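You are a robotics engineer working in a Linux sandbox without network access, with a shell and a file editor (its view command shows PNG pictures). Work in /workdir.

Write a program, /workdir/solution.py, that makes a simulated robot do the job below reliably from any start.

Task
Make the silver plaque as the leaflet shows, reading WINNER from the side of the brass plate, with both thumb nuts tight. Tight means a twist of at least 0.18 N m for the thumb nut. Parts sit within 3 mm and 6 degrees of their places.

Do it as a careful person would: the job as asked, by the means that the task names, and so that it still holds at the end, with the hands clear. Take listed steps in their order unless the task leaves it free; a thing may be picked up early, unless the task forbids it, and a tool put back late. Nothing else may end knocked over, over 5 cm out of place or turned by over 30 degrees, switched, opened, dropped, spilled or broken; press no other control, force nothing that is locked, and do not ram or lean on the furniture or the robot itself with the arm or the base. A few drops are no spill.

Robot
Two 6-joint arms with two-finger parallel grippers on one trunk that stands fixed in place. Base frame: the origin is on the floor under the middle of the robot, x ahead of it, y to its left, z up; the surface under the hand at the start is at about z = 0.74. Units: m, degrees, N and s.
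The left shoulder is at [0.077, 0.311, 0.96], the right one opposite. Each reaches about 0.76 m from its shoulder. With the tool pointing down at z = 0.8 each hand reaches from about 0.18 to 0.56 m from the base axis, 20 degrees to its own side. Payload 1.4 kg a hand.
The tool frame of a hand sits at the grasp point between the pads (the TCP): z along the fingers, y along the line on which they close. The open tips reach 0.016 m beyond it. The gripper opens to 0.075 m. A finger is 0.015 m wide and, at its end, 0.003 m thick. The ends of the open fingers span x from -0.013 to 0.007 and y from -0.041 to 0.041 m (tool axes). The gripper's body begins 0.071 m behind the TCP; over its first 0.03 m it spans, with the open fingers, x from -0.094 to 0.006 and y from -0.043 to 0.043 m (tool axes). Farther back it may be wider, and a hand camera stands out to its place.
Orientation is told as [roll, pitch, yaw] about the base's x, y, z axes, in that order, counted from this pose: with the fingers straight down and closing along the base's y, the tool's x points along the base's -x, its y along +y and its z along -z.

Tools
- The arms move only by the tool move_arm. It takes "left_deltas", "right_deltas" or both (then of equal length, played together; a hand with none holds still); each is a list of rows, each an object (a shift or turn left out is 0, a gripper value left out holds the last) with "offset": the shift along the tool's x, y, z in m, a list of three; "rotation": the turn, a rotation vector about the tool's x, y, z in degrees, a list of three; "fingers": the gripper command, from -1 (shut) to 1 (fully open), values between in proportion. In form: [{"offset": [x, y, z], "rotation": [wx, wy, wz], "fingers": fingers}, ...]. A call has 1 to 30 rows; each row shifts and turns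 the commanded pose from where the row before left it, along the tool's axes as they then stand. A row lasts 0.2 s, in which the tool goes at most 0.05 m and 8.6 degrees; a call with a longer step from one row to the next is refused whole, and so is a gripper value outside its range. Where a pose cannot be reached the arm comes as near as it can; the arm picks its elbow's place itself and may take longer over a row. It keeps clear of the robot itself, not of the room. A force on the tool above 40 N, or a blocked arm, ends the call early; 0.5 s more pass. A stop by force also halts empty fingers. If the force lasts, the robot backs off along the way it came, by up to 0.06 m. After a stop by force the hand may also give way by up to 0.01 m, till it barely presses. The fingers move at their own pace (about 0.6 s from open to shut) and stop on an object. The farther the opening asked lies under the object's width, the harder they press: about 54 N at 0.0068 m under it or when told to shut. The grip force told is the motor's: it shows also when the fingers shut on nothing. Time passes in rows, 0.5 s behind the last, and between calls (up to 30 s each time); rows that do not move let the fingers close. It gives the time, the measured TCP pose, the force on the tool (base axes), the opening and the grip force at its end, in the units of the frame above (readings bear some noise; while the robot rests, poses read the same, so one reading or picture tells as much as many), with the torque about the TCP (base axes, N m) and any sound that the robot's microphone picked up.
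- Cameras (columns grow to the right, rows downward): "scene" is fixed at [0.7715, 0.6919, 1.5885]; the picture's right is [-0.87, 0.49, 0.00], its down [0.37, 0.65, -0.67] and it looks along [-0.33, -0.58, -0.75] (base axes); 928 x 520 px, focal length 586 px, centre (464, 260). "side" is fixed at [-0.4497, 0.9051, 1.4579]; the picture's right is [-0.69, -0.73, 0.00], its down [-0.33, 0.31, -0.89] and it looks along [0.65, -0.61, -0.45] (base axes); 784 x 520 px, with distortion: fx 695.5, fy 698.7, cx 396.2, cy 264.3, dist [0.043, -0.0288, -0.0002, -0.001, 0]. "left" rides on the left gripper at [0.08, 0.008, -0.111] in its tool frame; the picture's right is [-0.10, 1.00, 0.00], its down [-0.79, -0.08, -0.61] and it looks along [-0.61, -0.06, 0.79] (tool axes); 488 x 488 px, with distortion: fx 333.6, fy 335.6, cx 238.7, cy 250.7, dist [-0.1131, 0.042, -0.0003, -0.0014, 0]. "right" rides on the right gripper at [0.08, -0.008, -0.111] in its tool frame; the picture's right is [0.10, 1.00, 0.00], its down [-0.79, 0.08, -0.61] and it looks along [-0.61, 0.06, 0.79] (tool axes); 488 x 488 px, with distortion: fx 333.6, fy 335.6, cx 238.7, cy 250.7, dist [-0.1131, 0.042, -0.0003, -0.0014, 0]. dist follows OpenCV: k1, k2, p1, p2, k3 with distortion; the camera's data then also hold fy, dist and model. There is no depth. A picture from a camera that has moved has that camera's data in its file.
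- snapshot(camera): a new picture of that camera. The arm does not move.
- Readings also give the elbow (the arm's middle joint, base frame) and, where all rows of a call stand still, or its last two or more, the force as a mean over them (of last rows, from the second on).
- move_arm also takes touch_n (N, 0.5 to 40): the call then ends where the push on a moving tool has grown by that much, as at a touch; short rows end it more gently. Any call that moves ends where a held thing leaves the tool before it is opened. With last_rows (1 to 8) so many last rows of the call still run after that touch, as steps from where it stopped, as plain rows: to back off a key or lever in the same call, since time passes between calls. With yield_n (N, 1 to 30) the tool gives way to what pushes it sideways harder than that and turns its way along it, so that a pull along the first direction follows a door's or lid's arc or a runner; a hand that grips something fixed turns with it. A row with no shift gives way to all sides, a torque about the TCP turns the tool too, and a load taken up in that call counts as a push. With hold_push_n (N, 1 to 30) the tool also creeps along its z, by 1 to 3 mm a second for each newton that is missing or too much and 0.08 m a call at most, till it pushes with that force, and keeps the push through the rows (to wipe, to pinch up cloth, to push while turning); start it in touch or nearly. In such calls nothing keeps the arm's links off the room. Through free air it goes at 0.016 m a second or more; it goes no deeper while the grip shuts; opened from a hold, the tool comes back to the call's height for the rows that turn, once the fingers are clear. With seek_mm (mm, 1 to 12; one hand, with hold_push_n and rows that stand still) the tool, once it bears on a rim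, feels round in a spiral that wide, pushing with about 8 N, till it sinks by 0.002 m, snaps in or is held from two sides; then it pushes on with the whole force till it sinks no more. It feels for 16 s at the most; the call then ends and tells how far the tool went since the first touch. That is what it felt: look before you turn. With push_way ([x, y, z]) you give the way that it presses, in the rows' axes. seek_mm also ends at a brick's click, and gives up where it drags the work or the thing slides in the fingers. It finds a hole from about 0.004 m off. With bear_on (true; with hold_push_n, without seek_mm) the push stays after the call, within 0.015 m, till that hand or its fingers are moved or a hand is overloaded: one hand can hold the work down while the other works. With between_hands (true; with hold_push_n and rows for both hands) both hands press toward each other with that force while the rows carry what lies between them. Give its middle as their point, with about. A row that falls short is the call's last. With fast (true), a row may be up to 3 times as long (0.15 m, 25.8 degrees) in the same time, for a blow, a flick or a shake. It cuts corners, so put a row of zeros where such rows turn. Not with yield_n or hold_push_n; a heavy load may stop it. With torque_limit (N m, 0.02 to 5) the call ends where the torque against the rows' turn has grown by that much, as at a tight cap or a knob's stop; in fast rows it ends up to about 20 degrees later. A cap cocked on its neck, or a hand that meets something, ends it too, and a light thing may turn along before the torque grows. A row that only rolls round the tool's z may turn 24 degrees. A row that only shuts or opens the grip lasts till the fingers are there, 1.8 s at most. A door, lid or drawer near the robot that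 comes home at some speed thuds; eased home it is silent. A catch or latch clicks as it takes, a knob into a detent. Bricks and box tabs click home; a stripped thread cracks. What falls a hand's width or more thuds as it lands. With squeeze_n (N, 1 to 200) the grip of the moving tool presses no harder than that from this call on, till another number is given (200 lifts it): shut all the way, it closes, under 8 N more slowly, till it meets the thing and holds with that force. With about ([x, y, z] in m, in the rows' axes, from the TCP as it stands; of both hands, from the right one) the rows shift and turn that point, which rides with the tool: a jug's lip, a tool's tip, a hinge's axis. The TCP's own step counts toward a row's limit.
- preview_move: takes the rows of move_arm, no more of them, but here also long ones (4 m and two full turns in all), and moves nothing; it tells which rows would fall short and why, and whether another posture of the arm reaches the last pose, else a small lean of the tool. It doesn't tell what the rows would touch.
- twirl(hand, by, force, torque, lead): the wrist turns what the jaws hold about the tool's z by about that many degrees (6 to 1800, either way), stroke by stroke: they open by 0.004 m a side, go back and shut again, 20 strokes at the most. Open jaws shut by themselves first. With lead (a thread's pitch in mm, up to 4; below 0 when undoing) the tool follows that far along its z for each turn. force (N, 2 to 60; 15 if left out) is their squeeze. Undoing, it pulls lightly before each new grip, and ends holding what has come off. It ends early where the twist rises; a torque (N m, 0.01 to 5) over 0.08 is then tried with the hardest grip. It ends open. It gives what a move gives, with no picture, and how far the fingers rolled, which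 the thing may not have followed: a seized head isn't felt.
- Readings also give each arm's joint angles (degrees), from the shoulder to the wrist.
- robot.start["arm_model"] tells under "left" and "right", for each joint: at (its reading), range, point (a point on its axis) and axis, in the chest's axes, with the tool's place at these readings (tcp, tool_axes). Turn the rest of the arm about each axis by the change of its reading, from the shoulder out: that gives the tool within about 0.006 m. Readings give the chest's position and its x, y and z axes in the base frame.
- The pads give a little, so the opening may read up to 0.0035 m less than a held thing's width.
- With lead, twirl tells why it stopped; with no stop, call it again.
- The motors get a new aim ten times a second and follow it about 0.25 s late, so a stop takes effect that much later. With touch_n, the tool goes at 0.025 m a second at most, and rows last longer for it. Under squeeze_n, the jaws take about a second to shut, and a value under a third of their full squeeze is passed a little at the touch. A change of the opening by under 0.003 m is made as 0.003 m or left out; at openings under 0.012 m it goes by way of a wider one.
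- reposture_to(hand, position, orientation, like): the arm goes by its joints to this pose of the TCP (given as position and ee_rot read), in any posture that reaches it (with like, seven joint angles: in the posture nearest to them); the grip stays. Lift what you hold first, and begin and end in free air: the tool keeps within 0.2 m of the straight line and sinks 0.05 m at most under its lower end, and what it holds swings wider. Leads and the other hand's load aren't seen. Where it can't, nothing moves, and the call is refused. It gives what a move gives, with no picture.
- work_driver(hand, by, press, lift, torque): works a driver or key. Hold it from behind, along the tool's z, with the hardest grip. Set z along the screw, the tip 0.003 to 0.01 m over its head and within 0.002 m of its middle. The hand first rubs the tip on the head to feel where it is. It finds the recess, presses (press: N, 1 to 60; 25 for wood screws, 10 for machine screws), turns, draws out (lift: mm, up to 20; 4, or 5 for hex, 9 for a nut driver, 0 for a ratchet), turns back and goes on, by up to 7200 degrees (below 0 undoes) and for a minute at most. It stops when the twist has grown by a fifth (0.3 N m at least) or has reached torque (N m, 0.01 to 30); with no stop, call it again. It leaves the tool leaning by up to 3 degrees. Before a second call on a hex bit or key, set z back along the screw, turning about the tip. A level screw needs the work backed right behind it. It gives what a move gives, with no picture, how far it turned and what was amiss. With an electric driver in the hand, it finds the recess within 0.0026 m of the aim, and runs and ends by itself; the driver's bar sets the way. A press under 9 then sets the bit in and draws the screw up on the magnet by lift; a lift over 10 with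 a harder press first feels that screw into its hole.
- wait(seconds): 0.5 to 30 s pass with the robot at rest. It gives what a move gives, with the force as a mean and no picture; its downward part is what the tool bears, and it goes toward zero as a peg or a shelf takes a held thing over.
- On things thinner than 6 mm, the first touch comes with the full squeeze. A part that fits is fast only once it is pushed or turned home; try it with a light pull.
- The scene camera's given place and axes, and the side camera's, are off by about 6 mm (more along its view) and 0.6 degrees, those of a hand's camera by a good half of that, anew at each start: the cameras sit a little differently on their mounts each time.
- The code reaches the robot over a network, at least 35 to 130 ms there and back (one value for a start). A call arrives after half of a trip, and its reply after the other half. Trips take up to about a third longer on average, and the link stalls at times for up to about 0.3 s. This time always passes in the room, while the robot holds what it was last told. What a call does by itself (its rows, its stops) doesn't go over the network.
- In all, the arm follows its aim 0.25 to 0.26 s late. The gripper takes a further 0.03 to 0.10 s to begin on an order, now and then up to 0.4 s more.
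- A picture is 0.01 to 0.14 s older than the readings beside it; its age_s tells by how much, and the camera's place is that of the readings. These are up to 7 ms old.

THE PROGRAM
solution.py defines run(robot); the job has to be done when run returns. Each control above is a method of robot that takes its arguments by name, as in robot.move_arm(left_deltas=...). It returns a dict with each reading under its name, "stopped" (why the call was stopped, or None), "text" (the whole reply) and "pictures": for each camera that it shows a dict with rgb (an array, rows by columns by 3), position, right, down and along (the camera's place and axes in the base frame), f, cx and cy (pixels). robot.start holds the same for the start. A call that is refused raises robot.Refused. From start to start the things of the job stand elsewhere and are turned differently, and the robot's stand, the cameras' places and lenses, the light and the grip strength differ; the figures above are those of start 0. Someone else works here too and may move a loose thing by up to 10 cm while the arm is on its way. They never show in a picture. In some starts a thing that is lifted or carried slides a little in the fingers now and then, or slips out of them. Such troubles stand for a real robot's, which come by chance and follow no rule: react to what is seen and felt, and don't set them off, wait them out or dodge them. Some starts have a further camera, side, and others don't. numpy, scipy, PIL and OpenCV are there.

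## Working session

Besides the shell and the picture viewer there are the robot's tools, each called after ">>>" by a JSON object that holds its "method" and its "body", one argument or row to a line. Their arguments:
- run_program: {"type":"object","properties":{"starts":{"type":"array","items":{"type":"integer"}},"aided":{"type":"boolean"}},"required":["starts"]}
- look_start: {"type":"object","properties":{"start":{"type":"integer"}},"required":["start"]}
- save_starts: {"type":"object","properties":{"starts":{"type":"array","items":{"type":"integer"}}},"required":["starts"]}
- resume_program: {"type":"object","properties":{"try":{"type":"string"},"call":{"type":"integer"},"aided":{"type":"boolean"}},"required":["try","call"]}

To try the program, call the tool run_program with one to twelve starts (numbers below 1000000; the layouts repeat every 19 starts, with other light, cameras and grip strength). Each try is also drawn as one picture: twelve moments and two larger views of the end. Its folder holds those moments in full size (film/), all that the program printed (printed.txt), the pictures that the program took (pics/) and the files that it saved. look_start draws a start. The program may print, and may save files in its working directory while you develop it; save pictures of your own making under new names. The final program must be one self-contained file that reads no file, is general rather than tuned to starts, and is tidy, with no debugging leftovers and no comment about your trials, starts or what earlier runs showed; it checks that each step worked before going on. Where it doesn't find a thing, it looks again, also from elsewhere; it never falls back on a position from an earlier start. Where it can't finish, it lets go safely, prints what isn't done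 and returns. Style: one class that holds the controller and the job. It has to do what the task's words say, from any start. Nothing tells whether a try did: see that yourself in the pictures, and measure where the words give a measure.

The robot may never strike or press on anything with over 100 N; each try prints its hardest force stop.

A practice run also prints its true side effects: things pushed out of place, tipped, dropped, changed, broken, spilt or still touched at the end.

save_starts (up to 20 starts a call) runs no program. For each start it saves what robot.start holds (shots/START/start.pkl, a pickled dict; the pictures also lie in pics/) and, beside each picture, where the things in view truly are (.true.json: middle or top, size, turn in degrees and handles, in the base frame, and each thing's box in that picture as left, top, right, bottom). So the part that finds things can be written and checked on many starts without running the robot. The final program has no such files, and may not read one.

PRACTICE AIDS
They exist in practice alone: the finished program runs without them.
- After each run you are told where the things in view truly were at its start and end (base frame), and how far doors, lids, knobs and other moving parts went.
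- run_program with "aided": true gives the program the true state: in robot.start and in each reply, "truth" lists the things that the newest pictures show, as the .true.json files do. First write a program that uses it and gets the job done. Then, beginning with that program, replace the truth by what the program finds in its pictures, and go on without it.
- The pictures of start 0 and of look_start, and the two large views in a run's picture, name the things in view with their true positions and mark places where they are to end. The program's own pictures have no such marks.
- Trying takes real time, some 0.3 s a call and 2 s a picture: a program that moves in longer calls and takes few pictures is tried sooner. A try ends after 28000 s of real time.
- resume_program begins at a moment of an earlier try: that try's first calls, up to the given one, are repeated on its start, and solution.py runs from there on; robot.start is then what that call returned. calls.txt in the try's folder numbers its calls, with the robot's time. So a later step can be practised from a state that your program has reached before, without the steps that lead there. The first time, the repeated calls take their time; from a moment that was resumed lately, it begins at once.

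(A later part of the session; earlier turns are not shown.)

```bash
cd /workdir; ls src dev tmp | head -150; wc -l src/*.py; cat dev/build.sh
```

```text
dev:
__pycache__
build.sh
cal.py
core.py
ed.py
edge.py
err.py
err2.py
fake.py
final.py
fitall.py
geo.py
h.py
kin.py
lg.py
lib.py
mont.py
off.py
pm.py
sumy.sh
sv.py
vis.py
world.py
zoom.py

src:
a_head.py
b_shapes.py
c_core.py
d_vision.py
e_find.py
f_move.py
g_hold.py
h_job.py

tmp:
D.pkl
R.pkl
a.png
b.png
c.png
core_027.py
core_032.py
dbg
devsol.py
e1.py
e2.py
e21.py
e22.py
e23.py
e60.py
e61.py
f.py
f2.py
final.py
final_022.py
final_030.py
fing.pkl
fit10.pkl
flow018.py
lay.py
layouts.pkl
letters.pkl
m.png
m1.png
new.pkl
o0.txt
o1.txt
old.pkl
src_017
src_020
src_021
src_023
src_025
src_027
src_029
src_032
t.py
t10.py
t11.py
t12.py
t13.py
t2.py
t20.py
t21.py
t22.py
t23.py
t24.py
t25.py
t26.py
t27.py
t28.py
t3.py
t30.py
t31.py
t32.py
t33.py
t34.py
t35.py
t36.py
t37.py
t38.py
t39.py
t4.py
t40.py
t41.py
t42.py
t43.py
t44.py
t45.py
t46.py
t47.py
t48.py
t49.py
t5.py
t50.py
t51.py
t52.py
t53.py
t54.py
t55.py
t6.py
t60.py
t61.py
t62.py
t63.py
t64.py
t65.py
t66.py
t7.py
t8.py
t9.py
watchdog.txt
z.py
   191 src/a_head.py
   203 src/b_shapes.py
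   264 src/c_core.py
   198 src/d_vision.py
   203 src/e_find.py
   348 src/f_move.py
   164 src/g_hold.py
   458 src/h_job.py
  2029 total
cd /workdir/src; cat [a-z]_*.py > ../dev/core.py
```

```bash
cd /workdir; cat src/c_core.py src/d_vision.py
```

```text
class PlaqueMaker:
    """The controller and the job."""

    def __init__(self, robot):
        self.robot = robot
        self.state = robot.start
        self.random = np.random.default_rng(0)
        self.errors, self.cov = np.zeros(0), np.zeros((0, 0))
        self.arms, self.things, self.spare, self.found = {}, {}, [], 0
        self.burden, self.holds, self.shunned = None, {}, []
        for hand in HANDS:
            self.model_arm(hand)

    # ------------------------------------------------------------------ arms

    def model_arm(self, hand):
        """Sets up an arm's geometry, its unknown errors and what rides on its hand."""
        start = self.robot.start
        data = start['arm_model'][hand]
        chest, home = np.eye(4), np.eye(4)
        chest[:3] = np.array([*start['chest axes'], start['chest position']]).T
        home[:3] = np.array([*data['tool_axes'], data['tcp']]).T
        home = step(gap(np.eye(4), chest @ home))
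        sigma = np.r_[np.full(6, 2.5 * DEG), np.array([0, 0.1, 0.15, 0.7, 1, 0.5]) * DEG, np.full(6, 0.08 * DEG),
                      spread(8, 0.7), SLACK]
        arm = self.arms[hand] = SimpleNamespace(
            home=home, zero=np.array(data['at'])[JOINTS] * DEG, limits=np.array(data['range'])[JOINTS] * DEG,
            points=carry(chest, np.array(data['point'])[JOINTS]),
            axes=unit(np.array(data['axis'])[JOINTS] @ chest[:3, :3].T),
            slots=self.allot(sigma), lag=LAG.copy(), weight=0, trim=np.zeros(2), side=1 if hand == 'left' else -1)
        tool, axes, points = self.chain(hand, UPRIGHT)
        wrist = np.r_[points[5, :2], points[4, 2]]
        upper, fore = points[2] - points[1], points[3] - points[2]
        arm.shape = SimpleNamespace(
            foot=np.r_[points[0, :2], points[1, 2]], shoulder=points[1, 0] - points[0, 0],
            upper=np.hypot(*upper[::2]), fore=np.hypot(*fore[::2]), bend=np.arctan2(*fore[::2]),
            link=wrist[2] - points[3, 2], wrist=inv(tool) @ np.r_[wrist, 1], sense=np.sign(axes.sum(1)))
        arm.q = arm.looked = self.read_joints(hand)
        arm.aim = arm.q.copy()
        picture = start['pictures'][hand]
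        camera = np.eye(4)
        camera[:3] = np.array([picture[key] for key in ('right', 'down', 'along', 'position')]).T
        mount = step(gap(self.read_pose(hand), camera))
        self.add(f'{hand} camera', 'camera', hand, mount, spread(3.5, 0.4))
        for kind in ('palm', 'guard', 'jaws', 'finger -1', 'finger 1'):
            self.add(f'{hand} {kind}', kind, hand, np.eye(4), np.zeros(6))
        self.take_readings(hand)

    def read_pose(self, hand):
        roll, pitch, yaw = self.state[f'{hand}_ee_rot']
        pose = turn('z', yaw) @ turn('y', pitch) @ turn('x', roll) @ DOWN
        pose[:3, 3] = self.state[f'{hand}_position']
        return pose

    def read_joints(self, hand):
        """The joint readings, refined by the finer reading of the tool's pose."""
        q = np.array(self.state[f'{hand}_joint angles'])[JOINTS] * DEG
        return self.solve(lambda angles: self.nominal(hand, angles), self.read_pose(hand), q)[0]

    def take_readings(self, hand):
        arm = self.arms[hand]
        arm.q = self.read_joints(hand)
        arm.push = np.tanh((arm.aim - arm.q) / (0.1 * DEG))
        arm.opening = self.state[f'{hand}_gripper_width'] / MM
        arm.tool = None
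        for side in (-1, 1):
            self.things[f'{hand} finger {side}'].local = shift(y=side * arm.opening / 2)

    def chain(self, hand, q):
        """The tool's pose and the joints' axes and points at these angles."""
        arm = self.arms[hand]
        pose, axes, points = np.eye(4), np.zeros((6, 3)), np.zeros((6, 3))
        for k in range(6):
            axes[k] = pose[:3, :3] @ arm.axes[k]
            points[k] = pose[:3, :3] @ arm.points[k] + pose[:3, 3]
            joint = np.eye(4)
            joint[:3, :3] = cv2.Rodrigues(arm.axes[k] * (q[k] - arm.zero[k]))[0]
            joint[:3, 3] = arm.points[k] - joint[:3, :3] @ arm.points[k]
            pose = pose @ joint
        return pose @ arm.home, axes, points

    def nominal(self, hand, q):
        """The tool's pose as the robot reckons it, and its Jacobian in the tool's axes."""
        pose, axes, points = self.chain(hand, q)
        return pose, np.c_[np.cross(axes, pose[:3, 3] - points) @ pose[:3, :3], axes @ pose[:3, :3]].T

    def actual(self, hand, q, push=0):
        """The tool's true pose, with its Jacobian by the arm's errors.

        These are, six of each: the joints' offsets, their sag under the arm's weight,
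        their backlash, the misplacement of the arm's foot, and a slack that fades.
        """
        arm = self.arms[hand]
        offset, sag, backlash, foot, slack = self.errors[arm.slots].reshape(5, 6)
        pose, axes, points = self.chain(hand, q)
        centres = np.array([(points[1] + points[2]) / 2, (points[2] + points[3]) / 2, points[3], points[4],
                            *carry(pose, np.array([(-0.04, 0, -0.1), (0, 0, 0)]))])
        weights = np.triu(np.ones((6, 6)), -1) * [15, 10, 4.5, 4, 7.5, arm.weight]
        levers = weights @ centres - weights.sum(1)[:, None] * points
        load = axes[:, 1] * levers[:, 0] - axes[:, 0] * levers[:, 1]
        pose, jacobian = self.nominal(hand, q + offset + sag * load + backlash * push)
        stand = step(np.r_[arm.shape.foot, 0, 0, 0])
        reach = inv(stand) @ pose
        return (stand @ step(foot) @ reach @ step(slack),
                np.c_[jacobian, jacobian * load, jacobian * push, adjoint(reach), np.eye(6)])

    @staticmethod
    def solve(forward, target, q):
        """The angles near q at which forward gives the target, and what is left of the gap."""
        scale = np.array([1, 1, 1, 0.3, 0.3, 0.3])
        for _ in range(20):
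            pose, jacobian = forward(q)
            error, jacobian = gap(pose, target) * scale, jacobian[:, :6] * scale[:, None]
            if np.abs(error).max() < 2e-5:
                break
            change = np.linalg.solve(jacobian.T @ jacobian + 2e-5 * np.eye(6), jacobian.T @ error)
            q = q + change * min(1, 0.3 / np.abs(change).max())
        return q, np.linalg.norm(error)

    def postures(self, hand, poses):
        """Rough angles for an array of true tool poses, and a cost that is infinite out of reach."""
        arm = self.arms[hand]
        shape = arm.shape
        offset, _, _, foot, _ = self.errors[arm.slots].reshape(5, 6)
        poses = inv(step(np.r_[shape.foot, 0, 0, 0]) @ step(foot)) @ poses
        wrist = (poses @ shape.wrist)[..., :3]
        bearing = np.arctan2(wrist[..., 1], wrist[..., 0])
        cos, sin = np.cos(bearing)[..., None], np.sin(bearing)[..., None]
        ahead = poses[..., 0, :3] * cos + poses[..., 1, :3] * sin
        across = poses[..., 1, :3] * cos - poses[..., 0, :3] * sin
        pitch = np.arctan2(ahead[..., 2], poses[..., 2, 2]) % (2 * np.pi)
        out = np.hypot(wrist[..., 0], wrist[..., 1]) - shape.shoulder - shape.link * np.sin(pitch)
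        up = wrist[..., 2] - shape.link * np.cos(pitch)
        span = np.hypot(out, up)
        elbow = np.arccos(np.clip((span ** 2 - shape.upper ** 2 - shape.fore ** 2)
                                  / (2 * shape.upper * shape.fore), -1, 1))
        shoulder = np.arctan2(out, up) - np.arctan2(shape.fore * np.sin(elbow),
                                                    shape.upper + shape.fore * np.cos(elbow))
        q = np.stack([bearing, shoulder, elbow - shape.bend, pitch - shoulder - elbow + shape.bend,
                      -np.arcsin(np.clip(across[..., 2], -1, 1)), np.arctan2(across[..., 0], across[..., 1])], -1)
        q = q * shape.sense + UPRIGHT - offset
        room = np.minimum(q - arm.limits[:, 0], arm.limits[:, 1] - q).min(-1) / DEG
        spare = (shape.upper + shape.fore - span) / MM
        cost = np.exp(-np.maximum(room, 0) / 8) + 2 * np.exp(-np.maximum(spare, 0) / 18) \
            + 0.5 * (q[..., 4] - np.pi / 2) ** 2
        return q, np.where((room > 4) & (spare > 5) & (span > 0.16) & (out > 0.08), cost, np.inf)

    def angles(self, hand, pose, push=0):
        """The joint readings at which the tool truly has this pose, or the nearest that can be had."""
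        arm = self.arms[hand]
        q = self.postures(hand, pose)[0]
        q[2] = max(q[2], 5 * DEG - arm.shape.bend)
        q = self.solve(lambda angles: self.actual(hand, angles, push), pose, q)[0]
        return self.bounded(hand, q)

    def bounded(self, hand, q):
        arm = self.arms[hand]
        lower = arm.limits[:, 0] + 0.5 * DEG
        lower[2] = 8 * DEG - arm.shape.bend
        return np.clip(q, lower, arm.limits[:, 1] - 0.5 * DEG)

    # ------------------------------------------------------------- estimator

    def allot(self, sigma):
        """Room in the filter for further unknowns."""
        size = len(self.errors)
        self.errors = np.pad(self.errors, (0, len(sigma)))
        self.cov = np.pad(self.cov, (0, len(sigma))) + np.diag(np.pad(sigma, (size, 0)) ** 2)
        return slice(size, size + len(sigma))

    def add(self, name, kind, parent, local, sigma):
        slots = self.spare.pop() if self.spare else self.allot(np.zeros(6))
        self.things[name] = SimpleNamespace(kind=kind, model=MODELS[kind], slots=slots)
        self.attach(name, parent, sigma, local)

    def forget(self, name):
        self.spare.append(self.things.pop(name).slots)

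    def attach(self, name, parent, sigma, local=None):
        """Lets a thing ride on a new parent, forgetting what tied it to the rest."""
        thing = self.things[name]
        thing.local = inv(self.where(parent)) @ self.where(name) if local is None else local
        thing.parent = parent
        self.cov[thing.slots, :] = self.cov[:, thing.slots] = 0
        self.loosen(name, sigma)

    def loosen(self, name, sigma):
        """Adds doubt to a thing's pose, given along its parent's axes."""
        thing = self.things[name]
        self.cov[thing.slots, thing.slots] += turned(sigma, thing.local)

    def tool(self, hand):
        arm = self.arms[hand]
        if arm.tool is None:
            arm.tool = self.actual(hand, arm.q, arm.push)
        return arm.tool

    def where(self, name):
        """The pose of a thing or of a hand's tool in the base frame."""
        if name is None:
            return np.eye(4)
        if name in HANDS:
            return self.tool(name)[0]
        return self.where(self.things[name].parent) @ self.things[name].local

    def sensitivity(self, name):
        """How a pose changes, in its own axes, with the filter's unknowns."""
        jacobian = np.zeros((6, len(self.errors)))
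        if name in HANDS:
            jacobian[:, self.arms[name].slots] = self.tool(name)[1]
        elif name is not None:
            thing = self.things[name]
            jacobian = adjoint(thing.local) @ self.sensitivity(thing.parent)
            jacobian[:, thing.slots] += np.eye(6)
        return jacobian

    def relative(self, origin, name):
        """A thing's pose in another's frame, with its Jacobian."""
        pose = inv(self.where(origin)) @ self.where(name)
        return pose, self.sensitivity(name) - adjoint(pose) @ self.sensitivity(origin)

    def update(self, jacobian, information, pull):
        """Takes in a measurement of a pose, given in information form."""
        shared = self.cov @ jacobian.T
        gain = shared @ np.linalg.inv(np.eye(6) + information @ jacobian @ shared)
        self.cov -= gain @ information @ shared.T
        self.cov = (self.cov + self.cov.T) / 2
        change = gain @ pull
        for arm in self.arms.values():
            self.errors[arm.slots] += change[arm.slots]
            arm.tool = None
        for thing in self.things.values():
            thing.local = thing.local @ step(change[thing.slots])

    def lay_flat(self, name, height):
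        """Takes in that a thing lies level on the bench, at that height."""
        pose, jacobian = self.relative('bench', name)
        information = np.diag([0, 0, 1, 1, 1, 0] / spread(0.15, [0.1, 0.03, 1]) ** 2)
        self.update(jacobian, information, information @ gap(pose, level(pose, height)))

    def fade_slack(self, hand):
        """What was learnt about an arm's slack holds only near where it was learnt."""
        arm = self.arms[hand]
        keep = np.exp(-np.sqrt(np.abs(arm.q - arm.looked).max() / (25 * DEG)))
        slots = slice(arm.slots.stop - 6, arm.slots.stop)
        self.errors[slots] *= keep
        self.cov[slots, :] *= keep
        self.cov[:, slots] *= keep
        self.cov[slots, slots] += np.diag(SLACK ** 2) * (1 - keep ** 2)
        arm.looked, arm.tool = arm.q, None

    def root(self, name):
        """The hand that a thing rides on, if any."""
        while name in self.things:
            name = self.things[name].parent
        return name

    def planes(self, names, origin=None):
        """The solids of these things, as planes in the frame of origin."""
        frame = self.where(origin)
        return np.concatenate([np.zeros((0, 10, 4))] + [
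            self.things[name].model.solids @ (inv(self.where(name)) @ frame) for name in names])

    # ---------------------------------------------------------- edge fitting

    @staticmethod
    def make_view(hand, picture):
        """A picture with one image for each colour that edges are sought in."""
        rgb = np.float32(picture['rgb'])
        r, g, b = np.moveaxis(rgb, 2, 0)
        layers = [r - np.maximum(g, b), rgb.min(2), b - 0.62 * (r + g), r, g - b - np.abs(r - g) / 2, r - g, rgb]
        lens = np.array([[picture['f'], 0, picture['cx']], [0, picture['fy'], picture['cy']], [0, 0, 1]])
        return SimpleNamespace(hand=hand, camera=f'{hand} camera', rgb=rgb, lens=lens, soft={},
                               dist=np.array(picture['dist'], float), size=np.array(rgb.shape[1::-1]),
                               layers=[np.ascontiguousarray(np.maximum(layer, 0)) for layer in layers])

    @staticmethod
    def project(view, points):
        x, y = np.moveaxis(points[..., :2] / np.maximum(points[..., 2:], 1e-3), -1, 0)
        k1, k2, p1, p2 = view.dist[:4]
        square = np.minimum(x * x + y * y, 2)
        gain = 1 + k1 * square + k2 * square ** 2
        bent = np.stack([x * gain + 2 * p1 * x * y + p2 * (square + 2 * x * x),
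                         y * gain + 2 * p2 * x * y + p1 * (square + 2 * y * y)], -1)
        return bent * np.diag(view.lens)[:2] + view.lens[:2, 2]

    def back_project(self, view, pixels, height):
        """The points at this height in the base frame that the pixels show."""
        rays = cv2.undistortPoints(np.array(pixels, float).reshape(-1, 1, 2), view.lens, view.dist)[:, 0]
        camera = self.where(view.camera)
        rays = np.c_[rays, np.ones(len(rays))] @ camera[:3, :3].T
        return camera[:3, 3] + rays * (height - camera[2, 3]) / np.minimum(rays[:, 2:], -0.02)

    @staticmethod
    def hidden(points, planes, margin=0.0, skin=3 * MM):
        """Which points the solids hide from the origin; a margin makes the solids larger."""
        if not len(planes) or not len(points):
            return np.zeros(len(points), bool)
        slope = np.einsum('nk,hpk->nhp', points, planes[..., :3]) + 1e-12
        crossing = (margin - planes[..., 3]) / slope
        enter = np.where(slope < 0, crossing, 0).max(2)
        leave = np.where(slope > 0, crossing, np.inf).min(2)
        return (enter < np.minimum(leave, 1 - skin / np.linalg.norm(points, axis=1, keepdims=True))).any(1)

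    def blockers(self, view, name=None):
        """The solids of the hands, and those of all else but the named thing, in the camera's frame."""
        hands = [other for other, thing in self.things.items() if thing.kind in ('palm', 'finger -1', 'finger 1')]
        others = [other for other, thing in self.things.items()
                  if other not in (name, *hands) and thing.kind != 'guard']
        return self.planes(hands, view.camera), self.planes(others, view.camera)

    def trace(self, view, edges, pose):
        """Edge samples in the camera's frame, their pixels, and their outward normals in the picture."""
        points, along = carry(pose, edges[:, :3]), edges[:, 3:6] @ pose[:3, :3].T
        points = points + unit(np.cross(points, along)) * edges[:, 12:13]
        pixels = self.project(view, points)
        tangents = unit(self.project(view, points + 0.1 * MM * along) - pixels)
        return points, pixels, tangents[:, ::-1] * [-1, 1]

    @staticmethod
    def slopes(view, pose, points, normals):
        """How far the pixels go along the normals for a step of the pose."""
        depth = points[:, 2:]
        pull = np.c_[normals, -(normals * points[:, :2]).sum(1, keepdims=True) / depth] * view.lens[0, 0] / depth
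        return np.c_[pull @ pose[:3, :3], np.cross(points - pose[:3, 3], pull) @ pose[:3, :3]]

    def visible(self, view, shape, pose, blockers):
        """The edge samples that the picture should show."""
        edges = shape.edges
        points, pixels, _ = self.trace(view, edges, pose)
        sight = unit(points) @ pose[:3, :3]
        seen, unseen = edges[:, 6:9], edges[:, 9:12]
        shown = (points[:, 2] > 0.03) & (pixels > 5).all(1) & (pixels < view.size - 6).all(1)
        shown &= (sight * seen).sum(1) <= -0.2 * np.abs(seen).max(1)
        shown &= (sight * unseen).sum(1) >= 0.1 * np.abs(unseen).max(1)
        for planes, margin in ((shape.solids @ inv(pose), -0.6 * MM), (blockers[0], 0.3 * MM), (blockers[1], 0)):
            shown[shown] = ~self.hidden(points[shown], planes, margin)
        return edges[shown]

    @staticmethod
    def contrast(colour, inside, outside):
        """How much two values differ, as a share of their level, in the way that an edge should."""
        if colour == ANY:
            return np.linalg.norm(inside - outside, axis=-1) / (np.maximum(inside, outside).max(-1) + 30)
        return (inside - outside) / (np.maximum(inside, outside) + 12)

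    def hunt(self, view, edges, pose, cov):
        """The pose that suits the picture best among ever closer random tries."""
        root = np.linalg.cholesky(cov + 1e-14 * np.eye(6))
        edges = edges[::len(edges) // 100 + 1]
        best, scale = np.zeros(6), 1.25
        for _ in range(5):
            now = pose @ step(root @ best)
            points, pixels, normals = self.trace(view, edges, now)
            moves = np.stack([self.slopes(view, now, points, np.tile(axis, (len(edges), 1))) @ root
                              for axis in np.eye(2)], 1)
            blur = scale * np.sqrt((moves ** 2).sum((1, 2)).mean())
            if blur < 1.5:
                break
            tries = self.random.normal(size=(int(np.clip(8 * blur ** 2, 300, 9000)), 6)) * scale
            tries[0] = 0
            spots = np.float32(pixels + (tries @ moves.reshape(-1, 6).T).reshape(len(tries), -1, 2))
            reach = int(np.clip(blur / 6, 2, 5))
            score = -0.004 * len(edges) * ((best + tries) ** 2).sum(1)
            for colour in np.unique(edges[:, 13]).astype(int):
                if (colour, reach) not in view.soft:
                    view.soft[colour, reach] = cv2.GaussianBlur(view.layers[colour], (0, 0), reach / 2)
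                chosen = edges[:, 13] == colour
                sides = [lookup(view.soft[colour, reach], spots[:, chosen] + way * reach * normals[chosen])
                         for way in (-1, 1)]
                score += np.minimum(self.contrast(colour, *sides), 0.35 if colour == ANY else 0.7).sum(1)
            best, scale = best + tries[score.argmax()], scale * 0.4
        return pose @ step(root @ best)

    def seek_edges(self, view, edges, pose, radius):
        """Where the picture has each edge within a radius of pixels, and whether it has it at all."""
        _, pixels, normals = self.trace(view, edges, pose)
        offsets = np.arange(-radius - 2.5, radius + 2.6, 0.5)
        lines = pixels[:, None] + normals[:, None] * offsets[:, None]
        offsets, found = offsets[5:-5], np.zeros(len(edges), bool)
        for colour in np.unique(edges[:, 13]).astype(int):
            chosen = np.flatnonzero(edges[:, 13] == colour)
            along = (normals[chosen, ::-1] * [0.7, -0.7])[:, None]
            profile = sum(lookup(view.layers[colour], lines[chosen] + k * along) for k in (-1, 0, 1)) / 3
            drop = profile[:, :-2] - profile[:, 2:]
            drop = np.linalg.norm(drop, axis=-1) if colour == ANY else np.maximum(drop, 0)
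            wide = self.contrast(colour, profile[:, 1:-9], profile[:, 9:-1])
            peak = (drop[:, 4:-4] * np.clip(wide, 0, 0.5) * np.exp(-0.7 * (offsets / radius) ** 2)).argmax(1)
            rows = np.arange(len(chosen))
            near = drop[rows[:, None], peak[:, None] + np.arange(9)]
            weights = np.maximum(near - 0.3 * near[:, 4:5], 0)
            place = offsets[peak] + weights @ np.linspace(-2, 2, 9) / (weights.sum(1) + 1e-9)
            pixels[chosen] += normals[chosen] * (place - EDGE_BLOOM[colour])[:, None]
            found[chosen] = (near[:, 4] > 3) & (wide[rows, peak] > (0.1 if colour == ANY else 0.25))
        return pixels, normals, found

    def fit(self, view, shape, expected, cov, blockers):
        """Fits a model to the picture; None if too little of it is in sight."""
        edges = self.visible(view, shape, expected, blockers)
        if len(edges) < 14:
            return None
        pose = self.hunt(view, edges, expected, cov)
        prior = np.linalg.inv(cov + np.diag(spread(0.02, 0.005) ** 2))
        edges = self.visible(view, shape, pose, blockers)
        if len(edges) < 14:
            return None
        noise = EDGE_NOISE[edges[:, 13].astype(int)]
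        for radius in (4, 3, 2, 2):
            targets, normals, found = self.seek_edges(view, edges, pose, radius)
            for _ in range(3):
                points, pixels, _ = self.trace(view, edges, pose)
                misses = ((pixels - targets) * normals).sum(1)
                slopes = self.slopes(view, pose, points, normals)
                weights = found / (noise ** 2 + (misses / radius) ** 2) / max(1, found.sum() / 30)
                information, gradient = slopes.T * weights @ slopes, slopes.T * weights @ misses
                moved = gap(expected, pose)
                pose = pose @ step(-np.linalg.solve(information + prior, gradient + prior @ moved))
        good = found & (np.abs(misses) < 0.7 + noise)
        outline = good[edges[:, 13] == BLUE]
        share = min(good.mean(), outline.mean() + 0.15) if len(outline) > 12 else good.mean()
        ends = good[(np.abs(edges[:, 0]) > 0.15) & (np.abs(edges[:, 3]) < 0.9)]
        return SimpleNamespace(pose=pose, information=information, pull=information @ moved - gradient,
                               share=share, count=good.sum(), strain=moved @ prior @ moved,
                               ends=ends.sum() / max(len(ends), 12),
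                               edges=edges, targets=targets, normals=normals, misses=misses, found=found,
                               blockers=blockers)

    def misread(self, view, thing, result):
        """Whether a part whose outline fits is a nut the other way up, or a tile with another sign."""
        if thing.kind == 'nut':
            flipped = self.fit(view, thing.model, result.pose @ shift(z=22) @ turn('y', 180),
                               np.diag(spread(2, 2) ** 2), result.blockers)
            return flipped is not None and flipped.count > 35 and flipped.share > result.share + 0.12
        if thing.kind == 'blank':
            return self.likeness(view, result.pose @ FLIPS).max() > 0.6
        legible = (result.edges[:, 8] > 0).all() and len(result.edges) > 0.7 * (thing.model.edges[:, 8] > 0).sum()
        return thing.kind in STROKES and legible \
            and list(STROKES)[self.likeness(view, result.pose).argmax()] != thing.kind

    def track(self, view, name, doubt=None):
        """Corrects the filter by a thing's look: True if seen, False if missing, None if out of sight."""
        thing = self.things[name]
        expected, jacobian = self.relative(view.camera, name)
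        blockers = self.blockers(view, name)
        if thing.kind == 'jaws':
            blockers = blockers[0][:0], blockers[1][:0]
        cov = jacobian @ self.cov @ jacobian.T + (0 if doubt is None else turned(doubt, thing.local))
        result = self.last = self.fit(view, thing.model, expected, cov, blockers)
        if result is None:
            return None
        needed = 0.6 if doubt is not None else 0.42 if name == 'base' else 0.5
        if result.share < needed or result.count < 12 or result.strain > 35:
            return False
        # Only its ends tell where a long thing is lengthwise: the windows all look alike.
        if self.misread(view, thing, result) or (name in BIG and cov[0, 0] > (6 * MM) ** 2 and result.ends < 0.6):
            return False
        if doubt is not None:
            self.loosen(name, doubt)
        self.update(jacobian, result.information, result.pull)
        return True
```

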